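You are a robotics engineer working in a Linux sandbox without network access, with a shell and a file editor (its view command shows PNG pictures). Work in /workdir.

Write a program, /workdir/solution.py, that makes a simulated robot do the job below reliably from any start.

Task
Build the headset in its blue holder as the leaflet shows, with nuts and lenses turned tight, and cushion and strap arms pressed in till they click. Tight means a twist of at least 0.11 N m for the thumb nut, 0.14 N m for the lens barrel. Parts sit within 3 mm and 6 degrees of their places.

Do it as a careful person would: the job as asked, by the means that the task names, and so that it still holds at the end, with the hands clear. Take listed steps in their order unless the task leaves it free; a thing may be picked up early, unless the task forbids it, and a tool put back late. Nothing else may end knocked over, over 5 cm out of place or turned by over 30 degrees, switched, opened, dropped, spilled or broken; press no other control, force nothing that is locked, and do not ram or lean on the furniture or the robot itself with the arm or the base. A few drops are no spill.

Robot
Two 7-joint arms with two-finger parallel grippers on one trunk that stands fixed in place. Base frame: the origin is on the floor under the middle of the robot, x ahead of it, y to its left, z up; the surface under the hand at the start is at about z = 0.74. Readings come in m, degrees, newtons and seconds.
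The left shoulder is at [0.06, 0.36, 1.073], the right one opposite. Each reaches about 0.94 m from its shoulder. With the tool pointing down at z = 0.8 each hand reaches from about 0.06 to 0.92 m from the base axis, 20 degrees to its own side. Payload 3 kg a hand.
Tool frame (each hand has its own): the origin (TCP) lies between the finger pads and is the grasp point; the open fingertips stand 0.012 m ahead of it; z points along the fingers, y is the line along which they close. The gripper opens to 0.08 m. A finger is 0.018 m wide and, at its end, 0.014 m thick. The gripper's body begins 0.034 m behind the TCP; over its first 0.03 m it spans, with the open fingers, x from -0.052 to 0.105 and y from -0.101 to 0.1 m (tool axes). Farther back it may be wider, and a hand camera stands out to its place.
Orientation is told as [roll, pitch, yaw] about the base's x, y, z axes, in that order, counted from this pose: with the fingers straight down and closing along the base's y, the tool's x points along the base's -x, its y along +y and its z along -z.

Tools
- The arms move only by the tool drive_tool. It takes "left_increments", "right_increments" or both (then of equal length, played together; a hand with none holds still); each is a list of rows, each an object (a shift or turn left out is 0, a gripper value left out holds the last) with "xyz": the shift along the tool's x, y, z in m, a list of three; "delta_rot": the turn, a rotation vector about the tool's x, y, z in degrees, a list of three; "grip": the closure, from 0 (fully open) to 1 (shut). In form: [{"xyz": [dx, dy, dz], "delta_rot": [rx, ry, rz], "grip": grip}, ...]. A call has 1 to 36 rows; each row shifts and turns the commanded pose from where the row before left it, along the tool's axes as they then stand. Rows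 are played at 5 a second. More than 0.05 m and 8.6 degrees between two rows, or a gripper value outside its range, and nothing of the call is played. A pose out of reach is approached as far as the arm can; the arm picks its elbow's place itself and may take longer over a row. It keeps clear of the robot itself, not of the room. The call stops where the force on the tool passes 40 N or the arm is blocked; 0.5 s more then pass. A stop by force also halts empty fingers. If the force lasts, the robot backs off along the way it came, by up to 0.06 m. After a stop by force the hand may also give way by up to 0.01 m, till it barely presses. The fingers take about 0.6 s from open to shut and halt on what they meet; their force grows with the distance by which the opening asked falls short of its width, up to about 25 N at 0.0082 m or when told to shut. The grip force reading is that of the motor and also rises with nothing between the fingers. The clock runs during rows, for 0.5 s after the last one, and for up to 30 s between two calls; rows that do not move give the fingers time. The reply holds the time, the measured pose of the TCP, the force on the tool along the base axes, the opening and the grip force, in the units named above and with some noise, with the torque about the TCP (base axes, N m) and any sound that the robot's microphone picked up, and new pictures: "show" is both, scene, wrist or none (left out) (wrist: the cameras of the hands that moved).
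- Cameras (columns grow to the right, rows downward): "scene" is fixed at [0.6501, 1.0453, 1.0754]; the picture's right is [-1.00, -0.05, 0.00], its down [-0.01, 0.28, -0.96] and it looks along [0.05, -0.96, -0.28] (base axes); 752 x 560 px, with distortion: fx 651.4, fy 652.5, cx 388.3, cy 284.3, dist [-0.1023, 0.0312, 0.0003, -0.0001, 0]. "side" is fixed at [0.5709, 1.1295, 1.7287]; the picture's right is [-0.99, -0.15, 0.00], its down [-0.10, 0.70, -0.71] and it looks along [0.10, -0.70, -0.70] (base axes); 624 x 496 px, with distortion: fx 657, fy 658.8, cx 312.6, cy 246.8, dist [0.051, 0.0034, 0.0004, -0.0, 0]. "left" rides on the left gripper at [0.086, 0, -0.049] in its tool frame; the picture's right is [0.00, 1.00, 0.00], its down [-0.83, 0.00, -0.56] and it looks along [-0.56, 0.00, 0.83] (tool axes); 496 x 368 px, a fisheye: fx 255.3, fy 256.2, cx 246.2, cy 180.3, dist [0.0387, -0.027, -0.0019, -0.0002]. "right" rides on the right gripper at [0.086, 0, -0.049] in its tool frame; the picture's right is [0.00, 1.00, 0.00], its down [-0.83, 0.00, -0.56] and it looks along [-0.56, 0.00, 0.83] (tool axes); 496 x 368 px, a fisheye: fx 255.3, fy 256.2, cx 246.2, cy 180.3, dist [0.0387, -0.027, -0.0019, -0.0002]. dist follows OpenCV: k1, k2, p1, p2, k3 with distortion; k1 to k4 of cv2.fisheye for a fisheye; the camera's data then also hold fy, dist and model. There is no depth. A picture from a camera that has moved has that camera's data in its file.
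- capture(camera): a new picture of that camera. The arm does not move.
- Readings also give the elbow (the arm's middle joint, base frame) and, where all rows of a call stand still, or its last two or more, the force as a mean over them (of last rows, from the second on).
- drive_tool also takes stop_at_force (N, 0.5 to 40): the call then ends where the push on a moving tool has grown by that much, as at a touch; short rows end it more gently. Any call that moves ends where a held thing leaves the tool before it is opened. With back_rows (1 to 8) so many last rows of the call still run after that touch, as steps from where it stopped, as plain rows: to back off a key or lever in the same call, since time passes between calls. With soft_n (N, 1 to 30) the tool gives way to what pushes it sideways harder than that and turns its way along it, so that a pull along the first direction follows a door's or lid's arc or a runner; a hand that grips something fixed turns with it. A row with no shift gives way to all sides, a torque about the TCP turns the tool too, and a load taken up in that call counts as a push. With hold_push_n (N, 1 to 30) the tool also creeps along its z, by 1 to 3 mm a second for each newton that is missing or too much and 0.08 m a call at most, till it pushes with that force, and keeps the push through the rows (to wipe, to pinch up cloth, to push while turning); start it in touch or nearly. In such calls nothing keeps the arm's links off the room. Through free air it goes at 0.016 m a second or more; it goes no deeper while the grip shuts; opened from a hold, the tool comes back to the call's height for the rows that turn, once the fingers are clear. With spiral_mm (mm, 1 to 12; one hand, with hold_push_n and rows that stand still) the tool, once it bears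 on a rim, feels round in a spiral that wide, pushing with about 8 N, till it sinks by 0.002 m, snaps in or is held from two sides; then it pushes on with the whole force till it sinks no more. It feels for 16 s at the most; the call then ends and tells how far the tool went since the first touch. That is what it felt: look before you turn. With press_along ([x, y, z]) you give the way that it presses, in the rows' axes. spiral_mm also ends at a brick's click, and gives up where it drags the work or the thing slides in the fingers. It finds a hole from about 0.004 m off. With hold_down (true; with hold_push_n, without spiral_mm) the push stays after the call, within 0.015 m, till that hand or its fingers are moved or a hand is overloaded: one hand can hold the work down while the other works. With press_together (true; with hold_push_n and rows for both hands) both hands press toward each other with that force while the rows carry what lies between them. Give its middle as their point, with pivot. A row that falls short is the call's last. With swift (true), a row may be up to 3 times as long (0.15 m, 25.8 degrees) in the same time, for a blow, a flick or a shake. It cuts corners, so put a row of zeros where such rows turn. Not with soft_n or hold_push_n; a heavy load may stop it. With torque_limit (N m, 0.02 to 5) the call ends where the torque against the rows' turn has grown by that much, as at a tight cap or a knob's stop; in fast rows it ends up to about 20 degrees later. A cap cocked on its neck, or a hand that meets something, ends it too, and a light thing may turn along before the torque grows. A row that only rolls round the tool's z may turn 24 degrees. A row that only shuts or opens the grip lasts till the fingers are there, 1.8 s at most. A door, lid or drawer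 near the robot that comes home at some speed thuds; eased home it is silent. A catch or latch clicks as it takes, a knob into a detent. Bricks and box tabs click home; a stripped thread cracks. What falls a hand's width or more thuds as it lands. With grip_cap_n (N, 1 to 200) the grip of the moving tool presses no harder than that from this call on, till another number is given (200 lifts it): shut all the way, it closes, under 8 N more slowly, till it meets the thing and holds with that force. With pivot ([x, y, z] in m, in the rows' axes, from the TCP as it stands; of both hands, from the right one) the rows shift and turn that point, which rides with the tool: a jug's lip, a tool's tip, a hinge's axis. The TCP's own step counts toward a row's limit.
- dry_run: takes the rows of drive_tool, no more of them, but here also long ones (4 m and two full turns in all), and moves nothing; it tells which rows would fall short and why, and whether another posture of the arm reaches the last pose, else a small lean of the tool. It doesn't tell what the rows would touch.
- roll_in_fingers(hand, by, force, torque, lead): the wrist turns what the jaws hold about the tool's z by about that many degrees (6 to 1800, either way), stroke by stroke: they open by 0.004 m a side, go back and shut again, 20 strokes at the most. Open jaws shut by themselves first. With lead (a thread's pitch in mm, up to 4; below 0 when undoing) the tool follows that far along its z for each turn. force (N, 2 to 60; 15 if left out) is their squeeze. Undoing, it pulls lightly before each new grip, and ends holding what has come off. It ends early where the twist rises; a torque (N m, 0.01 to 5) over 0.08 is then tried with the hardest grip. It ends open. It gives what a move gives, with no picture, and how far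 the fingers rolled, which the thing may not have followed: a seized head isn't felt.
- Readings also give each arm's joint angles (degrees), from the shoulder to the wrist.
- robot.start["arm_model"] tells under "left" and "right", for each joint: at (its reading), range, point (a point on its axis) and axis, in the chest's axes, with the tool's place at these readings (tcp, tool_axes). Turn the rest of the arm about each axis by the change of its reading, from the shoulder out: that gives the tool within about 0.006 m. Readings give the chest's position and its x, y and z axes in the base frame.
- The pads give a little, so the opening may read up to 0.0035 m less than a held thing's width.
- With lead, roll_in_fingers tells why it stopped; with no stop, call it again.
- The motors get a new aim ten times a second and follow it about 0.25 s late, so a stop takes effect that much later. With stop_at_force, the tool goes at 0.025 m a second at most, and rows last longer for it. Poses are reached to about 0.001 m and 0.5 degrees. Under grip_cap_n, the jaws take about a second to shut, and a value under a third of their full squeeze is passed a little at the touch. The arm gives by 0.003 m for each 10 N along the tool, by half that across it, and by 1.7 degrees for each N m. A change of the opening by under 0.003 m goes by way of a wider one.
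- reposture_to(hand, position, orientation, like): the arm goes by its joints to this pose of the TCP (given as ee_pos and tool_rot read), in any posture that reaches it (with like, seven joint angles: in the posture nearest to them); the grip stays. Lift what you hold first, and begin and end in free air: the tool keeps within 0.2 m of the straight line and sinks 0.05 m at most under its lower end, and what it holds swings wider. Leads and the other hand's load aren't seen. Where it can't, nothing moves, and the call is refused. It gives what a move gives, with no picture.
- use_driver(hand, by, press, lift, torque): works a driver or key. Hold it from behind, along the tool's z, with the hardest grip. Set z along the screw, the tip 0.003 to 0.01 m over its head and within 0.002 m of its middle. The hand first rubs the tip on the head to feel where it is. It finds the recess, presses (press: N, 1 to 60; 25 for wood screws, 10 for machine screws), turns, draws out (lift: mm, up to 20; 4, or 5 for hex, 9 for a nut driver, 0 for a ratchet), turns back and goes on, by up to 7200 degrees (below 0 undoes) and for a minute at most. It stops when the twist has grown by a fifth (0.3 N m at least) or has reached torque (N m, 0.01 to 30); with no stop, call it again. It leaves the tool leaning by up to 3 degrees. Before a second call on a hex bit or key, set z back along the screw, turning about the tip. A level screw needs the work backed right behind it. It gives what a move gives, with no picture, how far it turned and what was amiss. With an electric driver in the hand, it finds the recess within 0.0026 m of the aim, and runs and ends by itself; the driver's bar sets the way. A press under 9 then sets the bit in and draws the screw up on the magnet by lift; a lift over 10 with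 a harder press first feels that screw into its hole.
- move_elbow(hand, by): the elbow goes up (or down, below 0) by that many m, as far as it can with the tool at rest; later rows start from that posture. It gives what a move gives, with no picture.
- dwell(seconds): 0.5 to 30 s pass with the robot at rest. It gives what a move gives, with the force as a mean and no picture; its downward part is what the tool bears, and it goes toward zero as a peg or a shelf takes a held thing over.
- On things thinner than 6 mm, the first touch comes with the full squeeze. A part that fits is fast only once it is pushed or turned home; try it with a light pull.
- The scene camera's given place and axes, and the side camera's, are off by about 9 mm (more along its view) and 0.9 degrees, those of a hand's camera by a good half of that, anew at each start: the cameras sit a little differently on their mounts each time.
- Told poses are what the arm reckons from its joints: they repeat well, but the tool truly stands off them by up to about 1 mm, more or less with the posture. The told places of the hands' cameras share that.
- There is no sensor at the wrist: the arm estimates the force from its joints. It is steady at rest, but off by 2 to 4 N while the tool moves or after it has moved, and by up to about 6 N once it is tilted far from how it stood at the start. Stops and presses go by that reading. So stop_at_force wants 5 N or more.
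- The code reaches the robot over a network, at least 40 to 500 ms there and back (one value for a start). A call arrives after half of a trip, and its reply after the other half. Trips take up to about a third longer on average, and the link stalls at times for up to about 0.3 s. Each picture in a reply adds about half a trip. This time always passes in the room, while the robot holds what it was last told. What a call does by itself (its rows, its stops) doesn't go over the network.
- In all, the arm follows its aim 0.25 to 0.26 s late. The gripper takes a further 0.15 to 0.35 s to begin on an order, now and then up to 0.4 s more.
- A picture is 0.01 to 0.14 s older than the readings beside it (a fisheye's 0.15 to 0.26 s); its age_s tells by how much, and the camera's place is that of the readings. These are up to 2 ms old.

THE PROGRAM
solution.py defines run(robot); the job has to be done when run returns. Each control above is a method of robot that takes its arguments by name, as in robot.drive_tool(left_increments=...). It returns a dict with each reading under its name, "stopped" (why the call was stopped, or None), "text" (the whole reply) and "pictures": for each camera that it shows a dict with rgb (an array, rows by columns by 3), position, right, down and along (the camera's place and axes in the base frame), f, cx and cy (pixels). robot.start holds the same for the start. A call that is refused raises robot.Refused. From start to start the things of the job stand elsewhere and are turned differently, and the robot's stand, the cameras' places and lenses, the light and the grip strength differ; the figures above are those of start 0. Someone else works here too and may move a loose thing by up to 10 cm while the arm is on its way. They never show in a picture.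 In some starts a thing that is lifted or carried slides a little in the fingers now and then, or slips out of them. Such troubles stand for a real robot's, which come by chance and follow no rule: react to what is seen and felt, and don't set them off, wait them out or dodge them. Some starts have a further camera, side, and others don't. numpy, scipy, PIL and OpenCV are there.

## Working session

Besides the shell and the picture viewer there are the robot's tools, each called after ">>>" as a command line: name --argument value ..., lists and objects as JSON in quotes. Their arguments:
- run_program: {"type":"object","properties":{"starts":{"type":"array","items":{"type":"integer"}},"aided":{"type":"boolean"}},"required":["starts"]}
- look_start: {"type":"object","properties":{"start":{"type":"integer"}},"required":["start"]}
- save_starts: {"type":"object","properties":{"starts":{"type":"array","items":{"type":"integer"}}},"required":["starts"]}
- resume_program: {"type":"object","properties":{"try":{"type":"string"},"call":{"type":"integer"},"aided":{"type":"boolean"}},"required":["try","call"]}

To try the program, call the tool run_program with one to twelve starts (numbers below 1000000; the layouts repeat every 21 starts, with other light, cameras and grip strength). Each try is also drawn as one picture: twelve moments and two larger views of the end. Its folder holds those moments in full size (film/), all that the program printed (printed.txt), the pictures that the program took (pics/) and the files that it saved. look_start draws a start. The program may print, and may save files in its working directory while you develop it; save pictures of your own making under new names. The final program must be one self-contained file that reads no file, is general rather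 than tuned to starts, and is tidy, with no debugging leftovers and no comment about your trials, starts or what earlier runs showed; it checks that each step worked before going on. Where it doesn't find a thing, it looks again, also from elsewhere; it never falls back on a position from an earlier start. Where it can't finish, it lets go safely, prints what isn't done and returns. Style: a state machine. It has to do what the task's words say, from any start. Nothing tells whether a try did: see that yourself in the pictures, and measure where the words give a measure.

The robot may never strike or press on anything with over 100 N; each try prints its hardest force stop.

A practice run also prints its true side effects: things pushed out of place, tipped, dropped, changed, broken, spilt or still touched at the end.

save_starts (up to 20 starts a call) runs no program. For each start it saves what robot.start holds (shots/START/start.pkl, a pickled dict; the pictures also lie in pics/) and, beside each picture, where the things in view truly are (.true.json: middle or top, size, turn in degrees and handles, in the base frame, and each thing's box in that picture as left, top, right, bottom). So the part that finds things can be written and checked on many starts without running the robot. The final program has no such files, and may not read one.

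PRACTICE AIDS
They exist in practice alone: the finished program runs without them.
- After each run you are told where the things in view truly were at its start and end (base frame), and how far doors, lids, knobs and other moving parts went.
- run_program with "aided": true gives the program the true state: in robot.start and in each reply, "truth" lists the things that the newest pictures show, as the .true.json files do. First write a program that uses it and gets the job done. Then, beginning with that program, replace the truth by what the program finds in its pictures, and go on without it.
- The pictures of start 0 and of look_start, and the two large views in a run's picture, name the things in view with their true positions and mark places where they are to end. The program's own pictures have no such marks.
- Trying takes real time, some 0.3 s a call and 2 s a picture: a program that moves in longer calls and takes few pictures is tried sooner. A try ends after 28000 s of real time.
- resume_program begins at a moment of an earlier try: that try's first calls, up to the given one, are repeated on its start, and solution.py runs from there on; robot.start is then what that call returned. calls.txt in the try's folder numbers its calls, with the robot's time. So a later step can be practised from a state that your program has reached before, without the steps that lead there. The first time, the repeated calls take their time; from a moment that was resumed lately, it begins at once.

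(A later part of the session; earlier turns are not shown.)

>>> run_program --starts '[145,146,147,148,149,150,151,152,153,154,155,156]' --aided false

```text
start 145: the program ran to its end; ended at 1082 s after 412 calls; force stops 0; side effects: none; picture: runs/077_start145/film.png
truly, at the start (base frame, m): main board middle [0.756, 0.242, 0.746], turned 95.0 degrees; flat battery middle [0.565, 0.148, 0.745], turned -177.0 degrees; cooling fan middle [0.637, 0.121, 0.745], turned 24.0 degrees; screen carrier middle [0.917, 0.275, 0.749], turned -33.0 degrees; visor housing middle [0.912, -0.446, 0.757], turned -108.0 degrees; camera module middle [0.68, 0.034, 0.748], turned -165.0 degrees; eye screen middle [0.77, 0.097, 0.745], turned -106.0 degrees; camera module middle [0.85, 0.372, 0.748], turned 35.0 degrees; eye screen middle [0.636, 0.204, 0.745], turned 49.0 degrees; thumb nut middle [0.579, -0.156, 0.748], turned -90.0 degrees; lens barrel middle [0.659, -0.453, 0.751], turned 147.0 degrees; strap arm middle [0.574, -0.069, 0.745], turned 84.0 degrees; thumb nut middle [0.6, -0.231, 0.748], turned -72.0 degrees; lens barrel middle [0.64, -0.354, 0.751], turned 105.0 degrees; strap arm middle [0.659, -0.104, 0.745], turned -84.0 degrees; face cushion middle [0.754, -0.269, 0.767], turned -99.0 degrees
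truly, at the end (base frame, m): main board middle [0.767, -0.05, 0.762], turned -90.0 degrees; flat battery middle [0.767, -0.01, 0.763], turned -90.0 degrees; cooling fan middle [0.767, -0.089, 0.763], turned -90.0 degrees; screen carrier middle [0.767, -0.05, 0.767], turned -90.0 degrees; visor housing middle [0.761, -0.049, 0.779], turned -90.0 degrees; camera module middle [0.727, -0.097, 0.76], turned -180.0 degrees; eye screen middle [0.768, -0.081, 0.778], turned -180.0 degrees; camera module middle [0.727, -0.003, 0.76], turned 0.0 degrees; eye screen middle [0.768, -0.018, 0.778], turned 90.0 degrees; thumb nut middle [0.76, 0.023, 0.796], turned -15.0 degrees; lens barrel middle [0.768, -0.017, 0.797], turned -152.0 degrees; strap arm middle [0.76, 0.05, 0.833], turned -90.0 degrees; thumb nut middle [0.761, -0.123, 0.796], turned -15.0 degrees; lens barrel middle [0.768, -0.081, 0.797], turned 151.0 degrees; strap arm middle [0.762, -0.149, 0.833], turned 90.0 degrees; face cushion middle [0.761, -0.049, 0.818], turned -89.0 degrees
The strap arm slipped out of the fingers; looking for it.
The headset is built.

start 146: the program ran to its end; ended at 930 s after 401 calls; force stops 0; side effects: none; picture: runs/077_start146/film.png
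truly, at the start (base frame, m): main board middle [0.705, 0.314, 0.746], turned -171.0 degrees; flat battery middle [0.877, 0.081, 0.745], turned 22.0 degrees; cooling fan middle [0.836, 0.473, 0.745], turned -46.0 degrees; screen carrier middle [0.858, 0.231, 0.749], turned 75.0 degrees; visor housing middle [0.865, -0.278, 0.757], turned -64.0 degrees; camera module middle [0.615, 0.077, 0.748], turned 78.0 degrees; eye screen middle [0.562, 0.455, 0.745], turned 68.0 degrees; camera module middle [0.552, 0.311, 0.748], turned 137.0 degrees; eye screen middle [0.678, 0.179, 0.745], turned 162.0 degrees; thumb nut middle [0.648, -0.118, 0.748], turned 17.0 degrees; lens barrel middle [0.59, -0.398, 0.751], turned -23.0 degrees; strap arm middle [0.551, 0.034, 0.745], turned 87.0 degrees; thumb nut middle [0.71, -0.138, 0.748], turned -106.0 degrees; lens barrel middle [0.566, -0.161, 0.751], turned 148.0 degrees; strap arm middle [0.617, -0.031, 0.745], turned -108.0 degrees; face cushion middle [0.695, -0.301, 0.767], turned -93.0 degrees
truly, at the end (base frame, m): main board middle [0.767, 0.001, 0.762], turned -89.0 degrees; flat battery middle [0.767, 0.04, 0.763], turned 91.0 degrees; cooling fan middle [0.768, -0.038, 0.763], turned -90.0 degrees; screen carrier middle [0.767, 0.001, 0.767], turned -89.0 degrees; visor housing middle [0.761, 0.001, 0.779], turned -89.0 degrees; camera module middle [0.727, -0.046, 0.76], turned 90.0 degrees; eye screen middle [0.768, -0.031, 0.778], turned 1.0 degrees; camera module middle [0.727, 0.048, 0.76], turned 0.0 degrees; eye screen middle [0.768, 0.033, 0.778], turned 90.0 degrees; thumb nut middle [0.76, 0.074, 0.796], turned -143.0 degrees; lens barrel middle [0.768, -0.031, 0.797], turned 23.0 degrees; strap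 arm middle [0.762, -0.098, 0.833], turned 91.0 degrees; thumb nut middle [0.761, -0.072, 0.796], turned 126.0 degrees; lens barrel middle [0.767, 0.033, 0.797], turned 29.0 degrees; strap arm middle [0.76, 0.101, 0.833], turned -89.0 degrees; face cushion middle [0.761, 0.001, 0.818], turned -89.0 degrees
The headset is built.

start 147: the program ran to its end; ended at 1012 s after 417 calls; force stops 0; side effects: none; picture: runs/077_start147/film.png
truly, at the start (base frame, m): main board middle [0.671, 0.337, 0.746], turned -102.0 degrees; flat battery middle [0.632, 0.207, 0.745], turned -32.0 degrees; cooling fan middle [0.72, 0.484, 0.745], turned -41.0 degrees; screen carrier middle [0.821, 0.398, 0.749], turned -97.0 degrees; visor housing middle [0.836, -0.136, 0.757], turned -90.0 degrees; camera module middle [0.575, 0.369, 0.748], turned -146.0 degrees; eye screen middle [0.867, 0.177, 0.745], turned 85.0 degrees; camera module middle [0.529, 0.147, 0.748], turned 84.0 degrees; eye screen middle [0.804, 0.543, 0.745], turned 172.0 degrees; thumb nut middle [0.613, -0.007, 0.748], turned 79.0 degrees; lens barrel middle [0.573, -0.287, 0.751], turned 104.0 degrees; strap arm middle [0.569, 0.094, 0.745], turned 93.0 degrees; thumb nut middle [0.835, 0.025, 0.749], turned -104.0 degrees; lens barrel middle [0.748, -0.366, 0.751], turned -144.0 degrees; strap arm middle [0.67, 0.033, 0.745], turned -85.0 degrees; face cushion middle [0.7, -0.175, 0.767], turned -92.0 degrees
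truly, at the end (base frame, m): main board middle [0.766, 0.101, 0.762], turned -89.0 degrees; flat battery middle [0.766, 0.141, 0.763], turned -89.0 degrees; cooling fan middle [0.768, 0.062, 0.763], turned -179.0 degrees; screen carrier middle [0.766, 0.101, 0.767], turned -89.0 degrees; visor housing middle [0.76, 0.101, 0.779], turned -89.0 degrees; camera module middle [0.727, 0.148, 0.76], turned 1.0 degrees; eye screen middle [0.768, 0.07, 0.778], turned 1.0 degrees; camera module middle [0.727, 0.053, 0.76], turned -90.0 degrees; eye screen middle [0.767, 0.133, 0.778], turned -179.0 degrees; thumb nut middle [0.76, 0.174, 0.796], turned -67.0 degrees; lens barrel middle [0.768, 0.069, 0.797], turned -29.0 degrees; strap arm middle [0.759, 0.2, 0.833], turned -89.0 degrees; thumb nut middle [0.761, 0.028, 0.796], turned 109.0 degrees; lens barrel middle [0.767, 0.133, 0.797], turned 97.0 degrees; strap arm middle [0.761, 0.001, 0.833], turned 91.0 degrees; face cushion middle [0.76, 0.101, 0.818], turned -90.0 degrees
The headset is built.

start 148: the program ran to its end; ended at 937 s after 405 calls; force stops 0; side effects: none; picture: runs/077_start148/film.png
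truly, at the start (base frame, m): main board middle [0.717, 0.372, 0.746], turned -66.0 degrees; flat battery middle [0.565, 0.305, 0.745], turned 118.0 degrees; cooling fan middle [0.622, 0.211, 0.745], turned -137.0 degrees; screen carrier middle [0.92, 0.334, 0.749], turned -49.0 degrees; visor housing middle [0.901, -0.353, 0.757], turned -21.0 degrees; camera module middle [0.64, 0.082, 0.748], turned -16.0 degrees; eye screen middle [0.697, 0.147, 0.745], turned -150.0 degrees; camera module middle [0.551, 0.122, 0.748], turned 113.0 degrees; eye screen middle [0.606, 0.437, 0.745], turned -121.0 degrees; thumb nut middle [0.58, -0.139, 0.748], turned -136.0 degrees; lens barrel middle [0.641, -0.179, 0.751], turned -176.0 degrees; strap arm middle [0.572, 0.028, 0.745], turned 66.0 degrees; thumb nut middle [0.55, -0.327, 0.748], turned -102.0 degrees; lens barrel middle [0.559, -0.474, 0.751], turned 34.0 degrees; strap arm middle [0.671, -0.013, 0.745], turned -87.0 degrees; face cushion middle [0.692, -0.369, 0.767], turned -79.0 degrees
truly, at the end (base frame, m): main board middle [0.766, 0.0, 0.762], turned -89.0 degrees; flat battery middle [0.766, 0.04, 0.763], turned 91.0 degrees; cooling fan middle [0.767, -0.039, 0.763], turned -89.0 degrees; screen carrier middle [0.766, 0.0, 0.767], turned -89.0 degrees; visor housing middle [0.761, 0.0, 0.779], turned -89.0 degrees; camera module middle [0.726, 0.046, 0.76], turned 1.0 degrees; eye screen middle [0.767, 0.032, 0.778], turned -179.0 degrees; camera module middle [0.727, -0.048, 0.76], turned 91.0 degrees; eye screen middle [0.768, -0.031, 0.778], turned -89.0 degrees; thumb nut middle [0.759, 0.073, 0.796], turned 82.0 degrees; lens barrel middle [0.767, 0.032, 0.797], turned 66.0 degrees; strap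 arm middle [0.759, 0.1, 0.833], turned -89.0 degrees; thumb nut middle [0.761, -0.073, 0.796], turned -72.0 degrees; lens barrel middle [0.768, -0.032, 0.797], turned 81.0 degrees; strap arm middle [0.762, -0.099, 0.833], turned 91.0 degrees; face cushion middle [0.761, 0.0, 0.818], turned -89.0 degrees
The headset is built.

start 149: the program ran to its end; ended at 958 s after 403 calls; force stops 0; side effects: none; picture: runs/077_start149/film.png
truly, at the start (base frame, m): main board middle [0.717, 0.26, 0.746], turned -92.0 degrees; flat battery middle [0.636, 0.457, 0.745], turned -57.0 degrees; cooling fan middle [0.566, 0.174, 0.745], turned 139.0 degrees; screen carrier middle [0.878, 0.144, 0.749], turned -92.0 degrees; visor housing middle [0.916, -0.302, 0.757], turned -148.0 degrees; camera module middle [0.574, 0.237, 0.748], turned 151.0 degrees; eye screen middle [0.629, 0.345, 0.745], turned -153.0 degrees; camera module middle [0.615, 0.243, 0.748], turned 157.0 degrees; eye screen middle [0.915, 0.343, 0.745], turned 8.0 degrees; thumb nut middle [0.571, -0.094, 0.748], turned 97.0 degrees; lens barrel middle [0.556, -0.17, 0.751], turned -23.0 degrees; strap arm middle [0.558, 0.037, 0.745], turned 94.0 degrees; thumb nut middle [0.568, -0.295, 0.748], turned -117.0 degrees; lens barrel middle [0.662, -0.058, 0.751], turned -45.0 degrees; strap arm middle [0.66, 0.104, 0.745], turned -93.0 degrees; face cushion middle [0.668, -0.216, 0.767], turned -99.0 degrees
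truly, at the end (base frame, m): main board middle [0.766, 0.049, 0.762], turned -89.0 degrees; flat battery middle [0.765, 0.088, 0.763], turned -89.0 degrees; cooling fan middle [0.766, 0.01, 0.763], turned 1.0 degrees; screen carrier middle [0.766, 0.049, 0.767], turned -89.0 degrees; visor housing middle [0.76, 0.05, 0.779], turned -89.0 degrees; camera module middle [0.727, 0.096, 0.76], turned 0.0 degrees; eye screen middle [0.767, 0.08, 0.778], turned -179.0 degrees; camera module middle [0.727, 0.001, 0.76], turned 0.0 degrees; eye screen middle [0.768, 0.017, 0.778], turned -89.0 degrees; thumb nut middle [0.759, 0.122, 0.796], turned -45.0 degrees; lens barrel middle [0.767, 0.082, 0.797], turned -142.0 degrees; strap arm middle [0.759, 0.149, 0.833], turned -89.0 degrees; thumb nut middle [0.761, -0.024, 0.796], turned -78.0 degrees; lens barrel middle [0.768, 0.018, 0.797], turned -179.0 degrees; strap arm middle [0.761, -0.05, 0.833], turned 91.0 degrees; face cushion middle [0.76, 0.05, 0.818], turned -89.0 degrees
The headset is built.

start 150: the program ran to its end; ended at 1058 s after 441 calls; force stops 0; side effects: none; picture: runs/077_start150/film.png
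truly, at the start (base frame, m): main board middle [0.76, 0.235, 0.746], turned -107.0 degrees; flat battery middle [0.625, 0.071, 0.745], turned -50.0 degrees; cooling fan middle [0.605, 0.178, 0.745], turned -91.0 degrees; screen carrier middle [0.879, 0.068, 0.749], turned 91.0 degrees; visor housing middle [0.862, -0.34, 0.757], turned -91.0 degrees; camera module middle [0.673, 0.253, 0.748], turned 91.0 degrees; eye screen middle [0.59, 0.324, 0.745], turned 97.0 degrees; camera module middle [0.643, 0.323, 0.748], turned -155.0 degrees; eye screen middle [0.897, 0.267, 0.745], turned -108.0 degrees; thumb nut middle [0.771, -0.454, 0.748], turned -144.0 degrees; lens barrel middle [0.593, -0.189, 0.751], turned 76.0 degrees; strap arm middle [0.573, -0.081, 0.745], turned 79.0 degrees; thumb nut middle [0.627, -0.562, 0.748], turned -114.0 degrees; lens barrel middle [0.723, -0.513, 0.751], turned 66.0 degrees; strap arm middle [0.655, -0.06, 0.745], turned -97.0 degrees; face cushion middle [0.7, -0.284, 0.767], turned -95.0 degrees
truly, at the end (base frame, m): main board middle [0.766, -0.049, 0.762], turned -89.0 degrees; flat battery middle [0.766, -0.01, 0.763], turned -89.0 degrees; cooling fan middle [0.767, -0.088, 0.763], turned -179.0 degrees; screen carrier middle [0.766, -0.049, 0.767], turned -89.0 degrees; visor housing middle [0.761, -0.049, 0.779], turned -89.0 degrees; camera module middle [0.726, -0.003, 0.76], turned 91.0 degrees; eye screen middle [0.767, -0.018, 0.778], turned 91.0 degrees; camera module middle [0.728, -0.097, 0.76], turned -180.0 degrees; eye screen middle [0.768, -0.081, 0.778], turned 1.0 degrees; thumb nut middle [0.759, 0.023, 0.796], turned 95.0 degrees; lens barrel middle [0.767, -0.017, 0.797], turned 138.0 degrees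; strap arm middle [0.759, 0.05, 0.833], turned -89.0 degrees; thumb nut middle [0.761, -0.123, 0.796], turned -52.0 degrees; lens barrel middle [0.768, -0.081, 0.797], turned 114.0 degrees; strap arm middle [0.762, -0.149, 0.833], turned 91.0 degrees; face cushion middle [0.761, -0.049, 0.818], turned -89.0 degrees
The main board slipped out of the fingers; looking for it.
The headset is built.

start 151: the program ran to its end; ended at 1229 s after 494 calls; force stops 0; side effects: none; picture: runs/077_start151/film.png
truly, at the start (base frame, m): main board middle [0.757, 0.182, 0.746], turned 93.0 degrees; flat battery middle [0.676, 0.107, 0.745], turned -143.0 degrees; cooling fan middle [0.624, 0.195, 0.745], turned 46.0 degrees; screen carrier middle [0.856, 0.316, 0.749], turned -97.0 degrees; visor housing middle [0.889, -0.386, 0.757], turned -96.0 degrees; camera module middle [0.636, 0.254, 0.748], turned 64.0 degrees; eye screen middle [0.856, 0.037, 0.745], turned 83.0 degrees; camera module middle [0.578, 0.053, 0.748], turned 119.0 degrees; eye screen middle [0.846, 0.19, 0.745], turned -170.0 degrees; thumb nut middle [0.569, -0.178, 0.748], turned 58.0 degrees; lens barrel middle [0.636, -0.174, 0.751], turned -78.0 degrees; strap arm middle [0.577, -0.046, 0.745], turned 96.0 degrees; thumb nut middle [0.614, -0.476, 0.748], turned -20.0 degrees; lens barrel middle [0.537, -0.48, 0.751], turned 162.0 degrees; strap arm middle [0.653, -0.05, 0.745], turned -75.0 degrees; face cushion middle [0.71, -0.329, 0.767], turned -90.0 degrees
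truly, at the end (base frame, m): main board middle [0.766, -0.05, 0.762], turned -89.0 degrees; flat battery middle [0.766, -0.01, 0.763], turned -89.0 degrees; cooling fan middle [0.766, -0.089, 0.763], turned 1.0 degrees; screen carrier middle [0.766, -0.05, 0.767], turned -89.0 degrees; visor housing middle [0.76, -0.05, 0.779], turned -89.0 degrees; camera module middle [0.726, -0.003, 0.76], turned -89.0 degrees; eye screen middle [0.767, -0.018, 0.778], turned 1.0 degrees; camera module middle [0.728, -0.098, 0.76], turned 1.0 degrees; eye screen middle [0.768, -0.081, 0.778], turned 91.0 degrees; thumb nut middle [0.759, 0.023, 0.796], turned -66.0 degrees; lens barrel middle [0.767, -0.018, 0.797], turned -17.0 degrees; strap arm middle [0.761, -0.149, 0.833], turned 91.0 degrees; thumb nut middle [0.761, -0.123, 0.796], turned 27.0 degrees; lens barrel middle [0.767, -0.082, 0.797], turned -49.0 degrees; strap arm middle [0.759, 0.05, 0.833], turned -90.0 degrees; face cushion middle [0.76, -0.05, 0.818], turned -89.0 degrees
The fan slipped out of the fingers; looking for it.
The headset is built.

start 152: the program ran to its end; ended at 973 s after 425 calls; force stops 0; side effects: none; picture: runs/077_start152/film.png
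truly, at the start (base frame, m): main board middle [0.792, 0.453, 0.746], turned 154.0 degrees; flat battery middle [0.647, 0.131, 0.745], turned -57.0 degrees; cooling fan middle [0.7, 0.288, 0.745], turned 75.0 degrees; screen carrier middle [0.823, 0.218, 0.749], turned -84.0 degrees; visor housing middle [0.848, -0.279, 0.757], turned -86.0 degrees; camera module middle [0.581, -0.025, 0.748], turned 126.0 degrees; eye screen middle [0.583, 0.456, 0.745], turned 6.0 degrees; camera module middle [0.603, 0.253, 0.748], turned -8.0 degrees; eye screen middle [0.926, 0.264, 0.745], turned -59.0 degrees; thumb nut middle [0.836, -0.14, 0.748], turned -37.0 degrees; lens barrel middle [0.584, -0.13, 0.751], turned -61.0 degrees; strap arm middle [0.579, 0.095, 0.745], turned 99.0 degrees; thumb nut middle [0.678, -0.453, 0.748], turned -76.0 degrees; lens barrel middle [0.581, -0.288, 0.751], turned -120.0 degrees; strap arm middle [0.665, 0.005, 0.745], turned -109.0 degrees; face cushion middle [0.703, -0.252, 0.767], turned -78.0 degrees
truly, at the end (base frame, m): main board middle [0.766, 0.0, 0.762], turned -90.0 degrees; flat battery middle [0.766, 0.04, 0.763], turned -90.0 degrees; cooling fan middle [0.766, -0.039, 0.763], turned 0.0 degrees; screen carrier middle [0.766, 0.0, 0.767], turned -90.0 degrees; visor housing middle [0.761, 0.0, 0.779], turned -90.0 degrees; camera module middle [0.727, -0.047, 0.76], turned -2.0 degrees; eye screen middle [0.767, 0.032, 0.778], turned 0.0 degrees; camera module middle [0.726, 0.047, 0.76], turned -180.0 degrees; eye screen middle [0.767, -0.031, 0.778], turned -180.0 degrees; thumb nut middle [0.76, -0.073, 0.796], turned -3.0 degrees; lens barrel middle [0.767, 0.032, 0.797], turned -179.0 degrees; strap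 arm middle [0.76, 0.099, 0.833], turned -90.0 degrees; thumb nut middle [0.76, 0.073, 0.796], turned 161.0 degrees; lens barrel middle [0.768, -0.032, 0.797], turned -74.0 degrees; strap arm middle [0.761, -0.1, 0.833], turned 90.0 degrees; face cushion middle [0.761, 0.0, 0.818], turned -90.0 degrees
The headset is built.

start 153: the program ran to its end; ended at 1014 s after 396 calls; force stops 0; side effects: none; picture: runs/077_start153/film.png
truly, at the start (base frame, m): main board middle [0.751, 0.325, 0.746], turned -87.0 degrees; flat battery middle [0.738, 0.502, 0.745], turned 138.0 degrees; cooling fan middle [0.605, 0.411, 0.745], turned 136.0 degrees; screen carrier middle [0.841, 0.29, 0.749], turned -80.0 degrees; visor housing middle [0.837, -0.297, 0.757], turned -101.0 degrees; camera module middle [0.655, 0.231, 0.748], turned 157.0 degrees; eye screen middle [0.59, 0.328, 0.745], turned 7.0 degrees; camera module middle [0.853, 0.425, 0.748], turned -45.0 degrees; eye screen middle [0.583, 0.172, 0.745], turned 152.0 degrees; thumb nut middle [0.585, -0.382, 0.748], turned -146.0 degrees; lens barrel middle [0.642, -0.099, 0.751], turned -100.0 degrees; strap arm middle [0.586, 0.039, 0.745], turned 87.0 degrees; thumb nut middle [0.557, -0.283, 0.748], turned -123.0 degrees; lens barrel middle [0.567, -0.226, 0.751], turned -94.0 degrees; strap arm middle [0.646, 0.098, 0.745], turned -89.0 degrees; face cushion middle [0.69, -0.241, 0.767], turned -85.0 degrees
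truly, at the end (base frame, m): main board middle [0.767, 0.05, 0.762], turned -90.0 degrees; flat battery middle [0.767, 0.089, 0.763], turned 90.0 degrees; cooling fan middle [0.767, 0.01, 0.763], turned 1.0 degrees; screen carrier middle [0.767, 0.05, 0.767], turned -90.0 degrees; visor housing middle [0.761, 0.05, 0.779], turned -90.0 degrees; camera module middle [0.727, 0.097, 0.76], turned 0.0 degrees; eye screen middle [0.768, 0.081, 0.778], turned 90.0 degrees; camera module middle [0.728, 0.003, 0.76], turned -90.0 degrees; eye screen middle [0.769, 0.018, 0.778], turned 90.0 degrees; thumb nut middle [0.761, -0.023, 0.796], turned -109.0 degrees; lens barrel middle [0.768, 0.082, 0.797], turned -25.0 degrees; strap arm middle [0.761, 0.149, 0.833], turned -90.0 degrees; thumb nut middle [0.761, 0.123, 0.796], turned 95.0 degrees; lens barrel middle [0.768, 0.018, 0.797], turned 132.0 degrees; strap arm middle [0.761, -0.05, 0.833], turned 90.0 degrees; face cushion middle [0.761, 0.05, 0.818], turned -90.0 degrees
The headset is built.

start 154: the program ran to its end; ended at 1050 s after 451 calls; force stops 0; side effects: none; picture: runs/077_start154/film.png
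truly, at the start (base frame, m): main board middle [0.716, 0.271, 0.746], turned -86.0 degrees; flat battery middle [0.827, 0.194, 0.745], turned -45.0 degrees; cooling fan middle [0.609, 0.513, 0.745], turned 127.0 degrees; screen carrier middle [0.798, 0.367, 0.749], turned -87.0 degrees; visor housing middle [0.91, -0.32, 0.757], turned 26.0 degrees; camera module middle [0.671, 0.463, 0.748], turned -144.0 degrees; eye screen middle [0.632, 0.172, 0.745], turned 148.0 degrees; camera module middle [0.675, 0.423, 0.748], turned 161.0 degrees; eye screen middle [0.616, 0.434, 0.745], turned 21.0 degrees; thumb nut middle [0.705, -0.348, 0.748], turned 143.0 degrees; lens barrel middle [0.884, -0.035, 0.751], turned 168.0 degrees; strap arm middle [0.567, 0.165, 0.745], turned 89.0 degrees; thumb nut middle [0.872, -0.107, 0.748], turned 121.0 degrees; lens barrel middle [0.581, -0.439, 0.751], turned -134.0 degrees; strap arm middle [0.615, 0.054, 0.745], turned -87.0 degrees; face cushion middle [0.636, -0.193, 0.767], turned -65.0 degrees
truly, at the end (base frame, m): main board middle [0.767, 0.05, 0.762], turned -90.0 degrees; flat battery middle [0.766, 0.089, 0.763], turned -90.0 degrees; cooling fan middle [0.767, 0.011, 0.763], turned 0.0 degrees; screen carrier middle [0.767, 0.05, 0.767], turned -90.0 degrees; visor housing middle [0.761, 0.05, 0.779], turned -90.0 degrees; camera module middle [0.727, 0.004, 0.76], turned 90.0 degrees; eye screen middle [0.767, 0.082, 0.778], turned 90.0 degrees; camera module middle [0.727, 0.097, 0.76], turned 0.0 degrees; eye screen middle [0.768, 0.019, 0.778], turned 0.0 degrees; thumb nut middle [0.761, 0.123, 0.796], turned -37.0 degrees; lens barrel middle [0.768, 0.082, 0.797], turned 49.0 degrees; strap arm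 middle [0.76, 0.15, 0.833], turned -90.0 degrees; thumb nut middle [0.761, -0.023, 0.796], turned 165.0 degrees; lens barrel middle [0.768, 0.018, 0.797], turned 91.0 degrees; strap arm middle [0.761, -0.049, 0.833], turned 90.0 degrees; face cushion middle [0.761, 0.05, 0.818], turned -90.0 degrees
The headset is built.

start 155: the program ran to its end; ended at 983 s after 400 calls; force stops 0; side effects: none; picture: runs/077_start155/film.png
truly, at the start (base frame, m): main board middle [0.739, 0.405, 0.746], turned -81.0 degrees; flat battery middle [0.78, 0.274, 0.745], turned -129.0 degrees; cooling fan middle [0.623, 0.485, 0.745], turned -19.0 degrees; screen carrier middle [0.939, 0.378, 0.749], turned 96.0 degrees; visor housing middle [0.851, -0.192, 0.757], turned 99.0 degrees; camera module middle [0.641, 0.183, 0.748], turned -94.0 degrees; eye screen middle [0.574, 0.308, 0.745], turned -180.0 degrees; camera module middle [0.578, 0.209, 0.748], turned -177.0 degrees; eye screen middle [0.657, 0.314, 0.745], turned -81.0 degrees; thumb nut middle [0.597, -0.285, 0.748], turned 103.0 degrees; lens barrel middle [0.558, -0.048, 0.751], turned 112.0 degrees; strap arm middle [0.549, 0.093, 0.745], turned 95.0 degrees; thumb nut middle [0.574, -0.179, 0.748], turned -83.0 degrees; lens barrel middle [0.714, -0.055, 0.751], turned 126.0 degrees; strap arm middle [0.628, 0.077, 0.745], turned -88.0 degrees; face cushion middle [0.711, -0.203, 0.767], turned -89.0 degrees
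truly, at the end (base frame, m): main board middle [0.766, 0.101, 0.762], turned -89.0 degrees; flat battery middle [0.766, 0.14, 0.763], turned -89.0 degrees; cooling fan middle [0.767, 0.061, 0.763], turned -180.0 degrees; screen carrier middle [0.766, 0.101, 0.767], turned -89.0 degrees; visor housing middle [0.76, 0.101, 0.779], turned -89.0 degrees; camera module middle [0.726, 0.148, 0.76], turned -179.0 degrees; eye screen middle [0.768, 0.069, 0.778], turned -89.0 degrees; camera module middle [0.727, 0.053, 0.76], turned 91.0 degrees; eye screen middle [0.767, 0.132, 0.778], turned -89.0 degrees; thumb nut middle [0.761, 0.028, 0.796], turned -23.0 degrees; lens barrel middle [0.767, 0.133, 0.797], turned -7.0 degrees; strap arm middle [0.759, 0.201, 0.833], turned -89.0 degrees; thumb nut middle [0.759, 0.174, 0.796], turned 144.0 degrees; lens barrel middle [0.768, 0.069, 0.797], turned -52.0 degrees; strap arm middle [0.762, 0.002, 0.833], turned 91.0 degrees; face cushion middle [0.76, 0.101, 0.818], turned -89.0 degrees
The headset is built.

start 156: the program ran to its end; ended at 1002 s after 415 calls; force stops 0; side effects: none; picture: runs/077_start156/film.png
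truly, at the start (base frame, m): main board middle [0.663, 0.23, 0.746], turned 89.0 degrees; flat battery middle [0.725, 0.433, 0.745], turned 58.0 degrees; cooling fan middle [0.577, 0.225, 0.745], turned 89.0 degrees; screen carrier middle [0.825, 0.311, 0.749], turned 27.0 degrees; visor housing middle [0.845, -0.216, 0.757], turned 108.0 degrees; camera module middle [0.547, 0.486, 0.748], turned -65.0 degrees; eye screen middle [0.889, 0.198, 0.745], turned 179.0 degrees; camera module middle [0.762, 0.181, 0.748], turned 114.0 degrees; eye screen middle [0.619, 0.422, 0.745], turned -89.0 degrees; thumb nut middle [0.683, -0.058, 0.748], turned -117.0 degrees; lens barrel middle [0.586, -0.391, 0.751], turned 94.0 degrees; strap arm middle [0.599, 0.049, 0.745], turned 92.0 degrees; thumb nut middle [0.551, -0.066, 0.748], turned 37.0 degrees; lens barrel middle [0.582, -0.213, 0.751], turned 151.0 degrees; strap arm middle [0.654, 0.047, 0.745], turned -94.0 degrees; face cushion middle [0.682, -0.233, 0.767], turned -90.0 degrees
truly, at the end (base frame, m): main board middle [0.766, 0.05, 0.762], turned -89.0 degrees; flat battery middle [0.766, 0.09, 0.763], turned 91.0 degrees; cooling fan middle [0.767, 0.011, 0.763], turned 91.0 degrees; screen carrier middle [0.766, 0.05, 0.767], turned -89.0 degrees; visor housing middle [0.76, 0.051, 0.779], turned -89.0 degrees; camera module middle [0.726, 0.097, 0.76], turned 91.0 degrees; eye screen middle [0.767, 0.019, 0.778], turned 90.0 degrees; camera module middle [0.727, 0.004, 0.76], turned 1.0 degrees; eye screen middle [0.767, 0.082, 0.778], turned 91.0 degrees; thumb nut middle [0.761, -0.023, 0.796], turned -105.0 degrees; lens barrel middle [0.768, 0.019, 0.797], turned -39.0 degrees; strap arm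 middle [0.759, 0.15, 0.833], turned -89.0 degrees; thumb nut middle [0.759, 0.123, 0.796], turned 99.0 degrees; lens barrel middle [0.767, 0.083, 0.797], turned 28.0 degrees; strap arm middle [0.762, -0.049, 0.833], turned 91.0 degrees; face cushion middle [0.76, 0.051, 0.818], turned -89.0 degrees
The thumb nut slipped out of the fingers; looking for it.
The headset is built.
```

```bash
cd /workdir && ls runs/077_start145 runs/077_start145/film && head -c 1500 runs/077_start145/calls.txt && grep -n -i "roll_in" runs/077_start145/calls.txt | head; for s in $(seq 145 156); do echo $s $(grep -c -i -E "click|snap" runs/077_start$s/calls.txt) $(grep -c -i "thud" runs/077_start$s/calls.txt) $(grep -c -i "crack" runs/077_start$s/calls.txt) $(grep -c "roll_in" runs/077_start$s/calls.txt); done
```

```text
runs/077_start145:
calls.txt
film
film.png
pics
printed.txt
solution.py

runs/077_start145/film:
00_0s.png
01_27s.png
02_68s.png
03_122s.png
04_163s.png
05_249s.png
06_338s.png
07_427s.png
08_535s.png
09_661s.png
10_878s.png
11_1082s.png
1 5.3 s drive_tool
2 8.8 s drive_tool
3 9.1 s capture
4 12.0 s drive_tool
5 12.2 s capture
6 15.7 s drive_tool
7 15.9 s capture
8 19.0 s drive_tool
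9 19.3 s capture
10 22.8 s drive_tool
11 23.0 s capture
12 27.1 s drive_tool
13 27.3 s capture
14 30.4 s drive_tool
15 30.7 s capture
16 36.1 s drive_tool
17 36.6 s capture
18 40.4 s drive_tool
19 40.6 s capture
20 49.0 s drive_tool
21 52.5 s drive_tool
22 52.8 s capture
23 55.6 s drive_tool
24 55.9 s capture
25 59.4 s drive_tool
26 59.6 s capture
27 62.7 s drive_tool
28 63.0 s capture
29 64.9 s drive_tool
30 65.1 s capture
31 68.4 s drive_tool
32 68.8 s capture
33 74.1 s drive_tool
34 74.4 s capture
35 106.3 s drive_tool
36 106.5 s capture
37 113.9 s drive_tool
38 114.2 s capture
39 122.2 s drive_tool
40 127.1 s drive_tool
41 127.4 s capture
42 135.1 s drive_tool
43 135.4 s capture
44 145.4 s drive_tool
45 145.7 s capture
46 147.3 s drive_tool
47 149.4 s drive_tool
48 151.0 s drive_tool
49 151.2 s capture
50 153.7 s drive_tool
51 155.1 s drive_tool
52 158.5 s drive_tool
53 158.7 s capture
54 163.4 s drive_tool
55 163.6 s capture
56 171.1 s drive_tool
57 171.4 s capture
58 200.3 s drive_tool
59 200.6 s capture
60 205.1 s drive_tool
61 205.3 s capture
62 212.7 s drive_tool
63 212.9 s capture
64 236.2 s drive_tool
65 236.4 s capture
66 238.0 s drive_tool
67 240.1 s drive_tool
68 241.7 s drive_tool
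69 241.9 s capture
70 247.7 s drive_tool
71 249.1 s drive_tool
72 251.4 s drive_tool
73 252.5 s drive_tool
74 253.9 s drive_tool
75 255.4283:283 741.2 s roll_in_fingers
312:312 858.5 s roll_in_fingers
329:329 901.4 s roll_in_fingers
347:347 945.2 s roll_in_fingers
145 0 0 0 4
146 0 0 0 4
147 0 0 0 4
148 0 0 0 4
149 0 0 0 4
150 0 0 0 7
151 0 0 0 4
152 0 0 0 6
153 0 0 0 4
154 0 0 0 6
155 0 0 0 5
156 0 0 0 4
```

View /workdir/runs/077_start156/film.png

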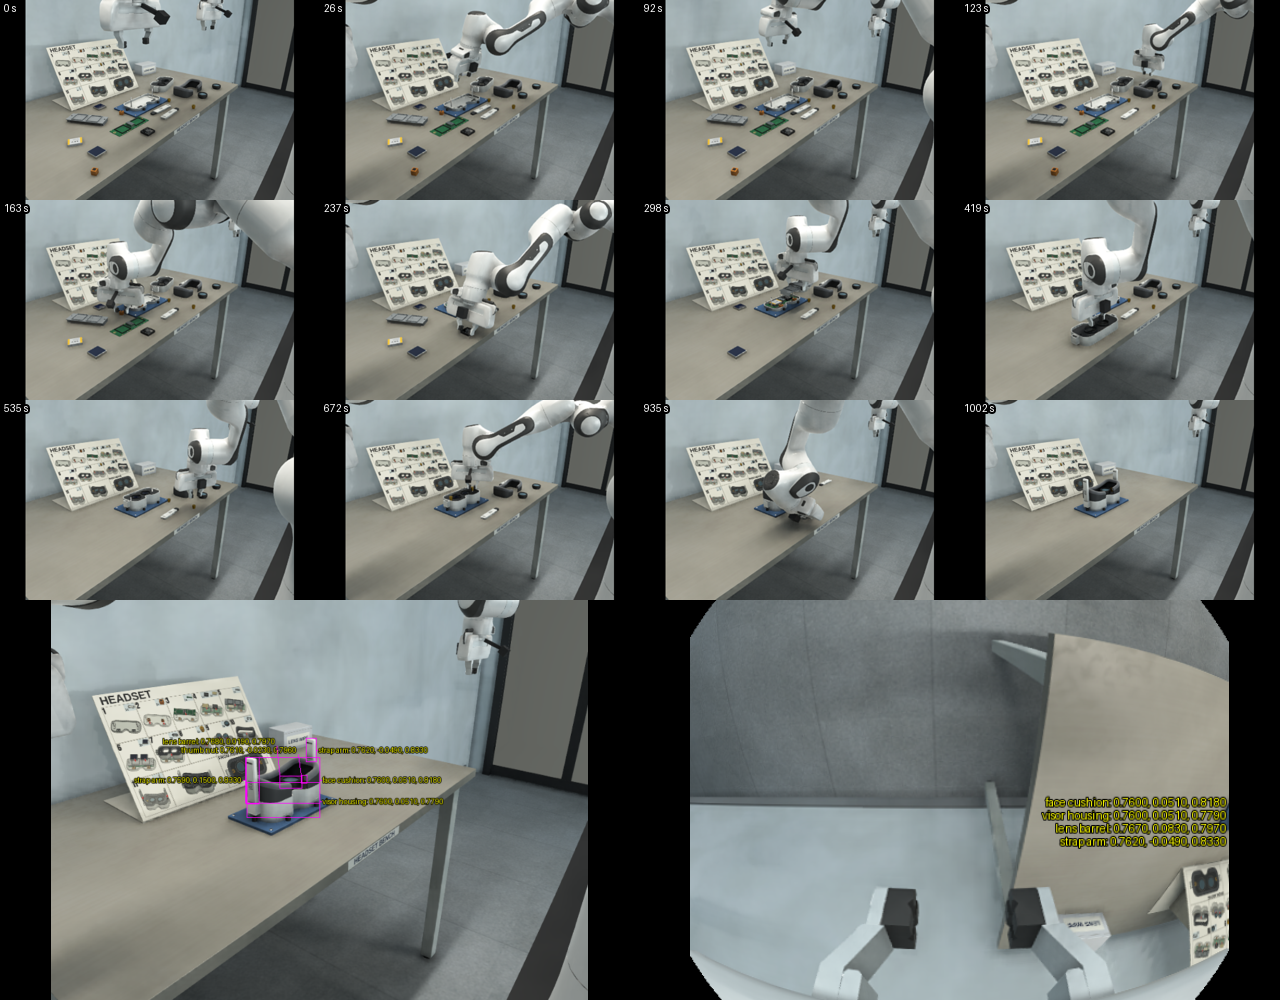

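```bash
cd /workdir && python3 - <<'P'
import glob,cv2,numpy as np
ims=[]
for s in range(145,157):
    f=sorted(glob.glob(f'runs/077_start{s}/film/11_*.png'))[0]
    im=cv2.imread(f); h,w=im.shape[:2]
    c=im[int(.2*h):int(.85*h),int(.05*w):int(.85*w)]
    c=cv2.resize(c,(440,int(440*c.shape[0]/c.shape[1])))
    cv2.putText(c,str(s),(5,22),0,.7,(0,0,255),2); ims.append(c)
cv2.imwrite('v/end077.png',np.vstack([np.hstack(ims[i:i+3]) for i in range(0,12,3)]))
P
for s in $(seq 133 144); do f=runs/076_start$s/log.txt; echo $s torque:$(grep -c "rose to the torque" $f) clicks:$(grep -c -i -E "click|snap" $f) thud:$(grep -c -i thud $f) crack:$(grep -c -i crack $f); done; grep -i -E "click|snap|rose to the torque" runs/076_start134/log.txt | cut -c1-260; cmp solution.py runs/077_start156/solution.py && echo same
```

```text
133 torque:8 clicks:6 thud:0 crack:0
134 torque:8 clicks:6 thud:0 crack:0
135 torque:8 clicks:6 thud:0 crack:0
136 torque:8 clicks:6 thud:0 crack:0
137 torque:8 clicks:6 thud:0 crack:0
138 torque:8 clicks:6 thud:0 crack:0
139 torque:8 clicks:6 thud:0 crack:0
140 torque:8 clicks:6 thud:0 crack:0
141 torque:8 clicks:6 thud:0 crack:0
142 torque:8 clicks:6 thud:0 crack:0
143 torque:8 clicks:6 thud:0 crack:0
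144 torque:8 clicks:6 thud:0 crack:0
  #254 575s L roll_in_fingers by=55 force=25 torque=0.135 [761.4 173.2 809.8] [0.0 0.3 -27.4] w23.4 F [1.6 -0.8 0.3] Tz 0.07 q[19 51 -5 81 5 49 -15] fingers rolled: 2.0 | strokes: 2 | stopped: the twist at the wrist rose to the torque asked for
      STOPPED the twist at the wrist rose to the torque asked for
  #299 726s L roll_in_fingers by=55 force=25 torque=0.135 [759.2 26.1 809.9] [0.0 0.2 -60.4] w25.5 F [1.4 0.2 -1.1] Tz 0.13 q[19 62 11 60 -12 59 -30] fingers rolled: 22.0 | strokes: 2 | stopped: the twist at the wrist rose to the torque asked for
      STOPPED the twist at the wrist rose to the torque asked for
  #317 768s L roll_in_fingers by=55 force=25 torque=0.25 [768.0 129.3 809.3] [0.0 -0.4 -73.3] w73.8 F [0.8 -1.2 -1.0] Tz 0.10 q[8 55 14 74 -14 52 -48] fingers rolled: 20.0 | strokes: 2 | stopped: the twist at the wrist rose to the torque asked for
      STOPPED the twist at the wrist rose to the torque asked for
  #335 810s L roll_in_fingers by=55 force=25 torque=0.25 [767.1 67.3 809.8] [-0.1 -0.1 -85.0] w73.3 F [1.8 0.8 -0.7] Tz 0.06 q[13 60 15 65 -16 57 -56] fingers rolled: 20.0 | strokes: 2 | stopped: the twist at the wrist rose to the torque asked for
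      STOPPED the twist at the wrist rose to the torque asked for
  #355 854s L 14r saf=8.0 [758.8 185.7 837.9] pg[0.25 0.07 -0.23 -0.01 0.31 -0.17] w13.5 F [1.1 -1.6 3.4] Tz 0.27 q[8 47 7 84 -7 50 19] heard: snap
CLICK @356
  #373 890s L 15r saf=8.0 [758.6 212.4 874.3] pg[0.62 0.09 0.80 -0.07 -0.40 -0.22] w23.9 F [0.8 -1.4 3.0] Tz 0.16 q[-32 55 45 90 13 46 -100] heard: snap | STOP 15 force
CLICK @374
  #392 927s R 15r saf=8.0 [760.9 -10.9 853.8] pg[-0.13 -0.08 1.24 0.07 0.15 -0.02] w23.9 F [-4.0 -0.8 6.7] Tz 0.00 q[6 56 21 76 39 44 -102] heard: snap
CLICK @393
same
```

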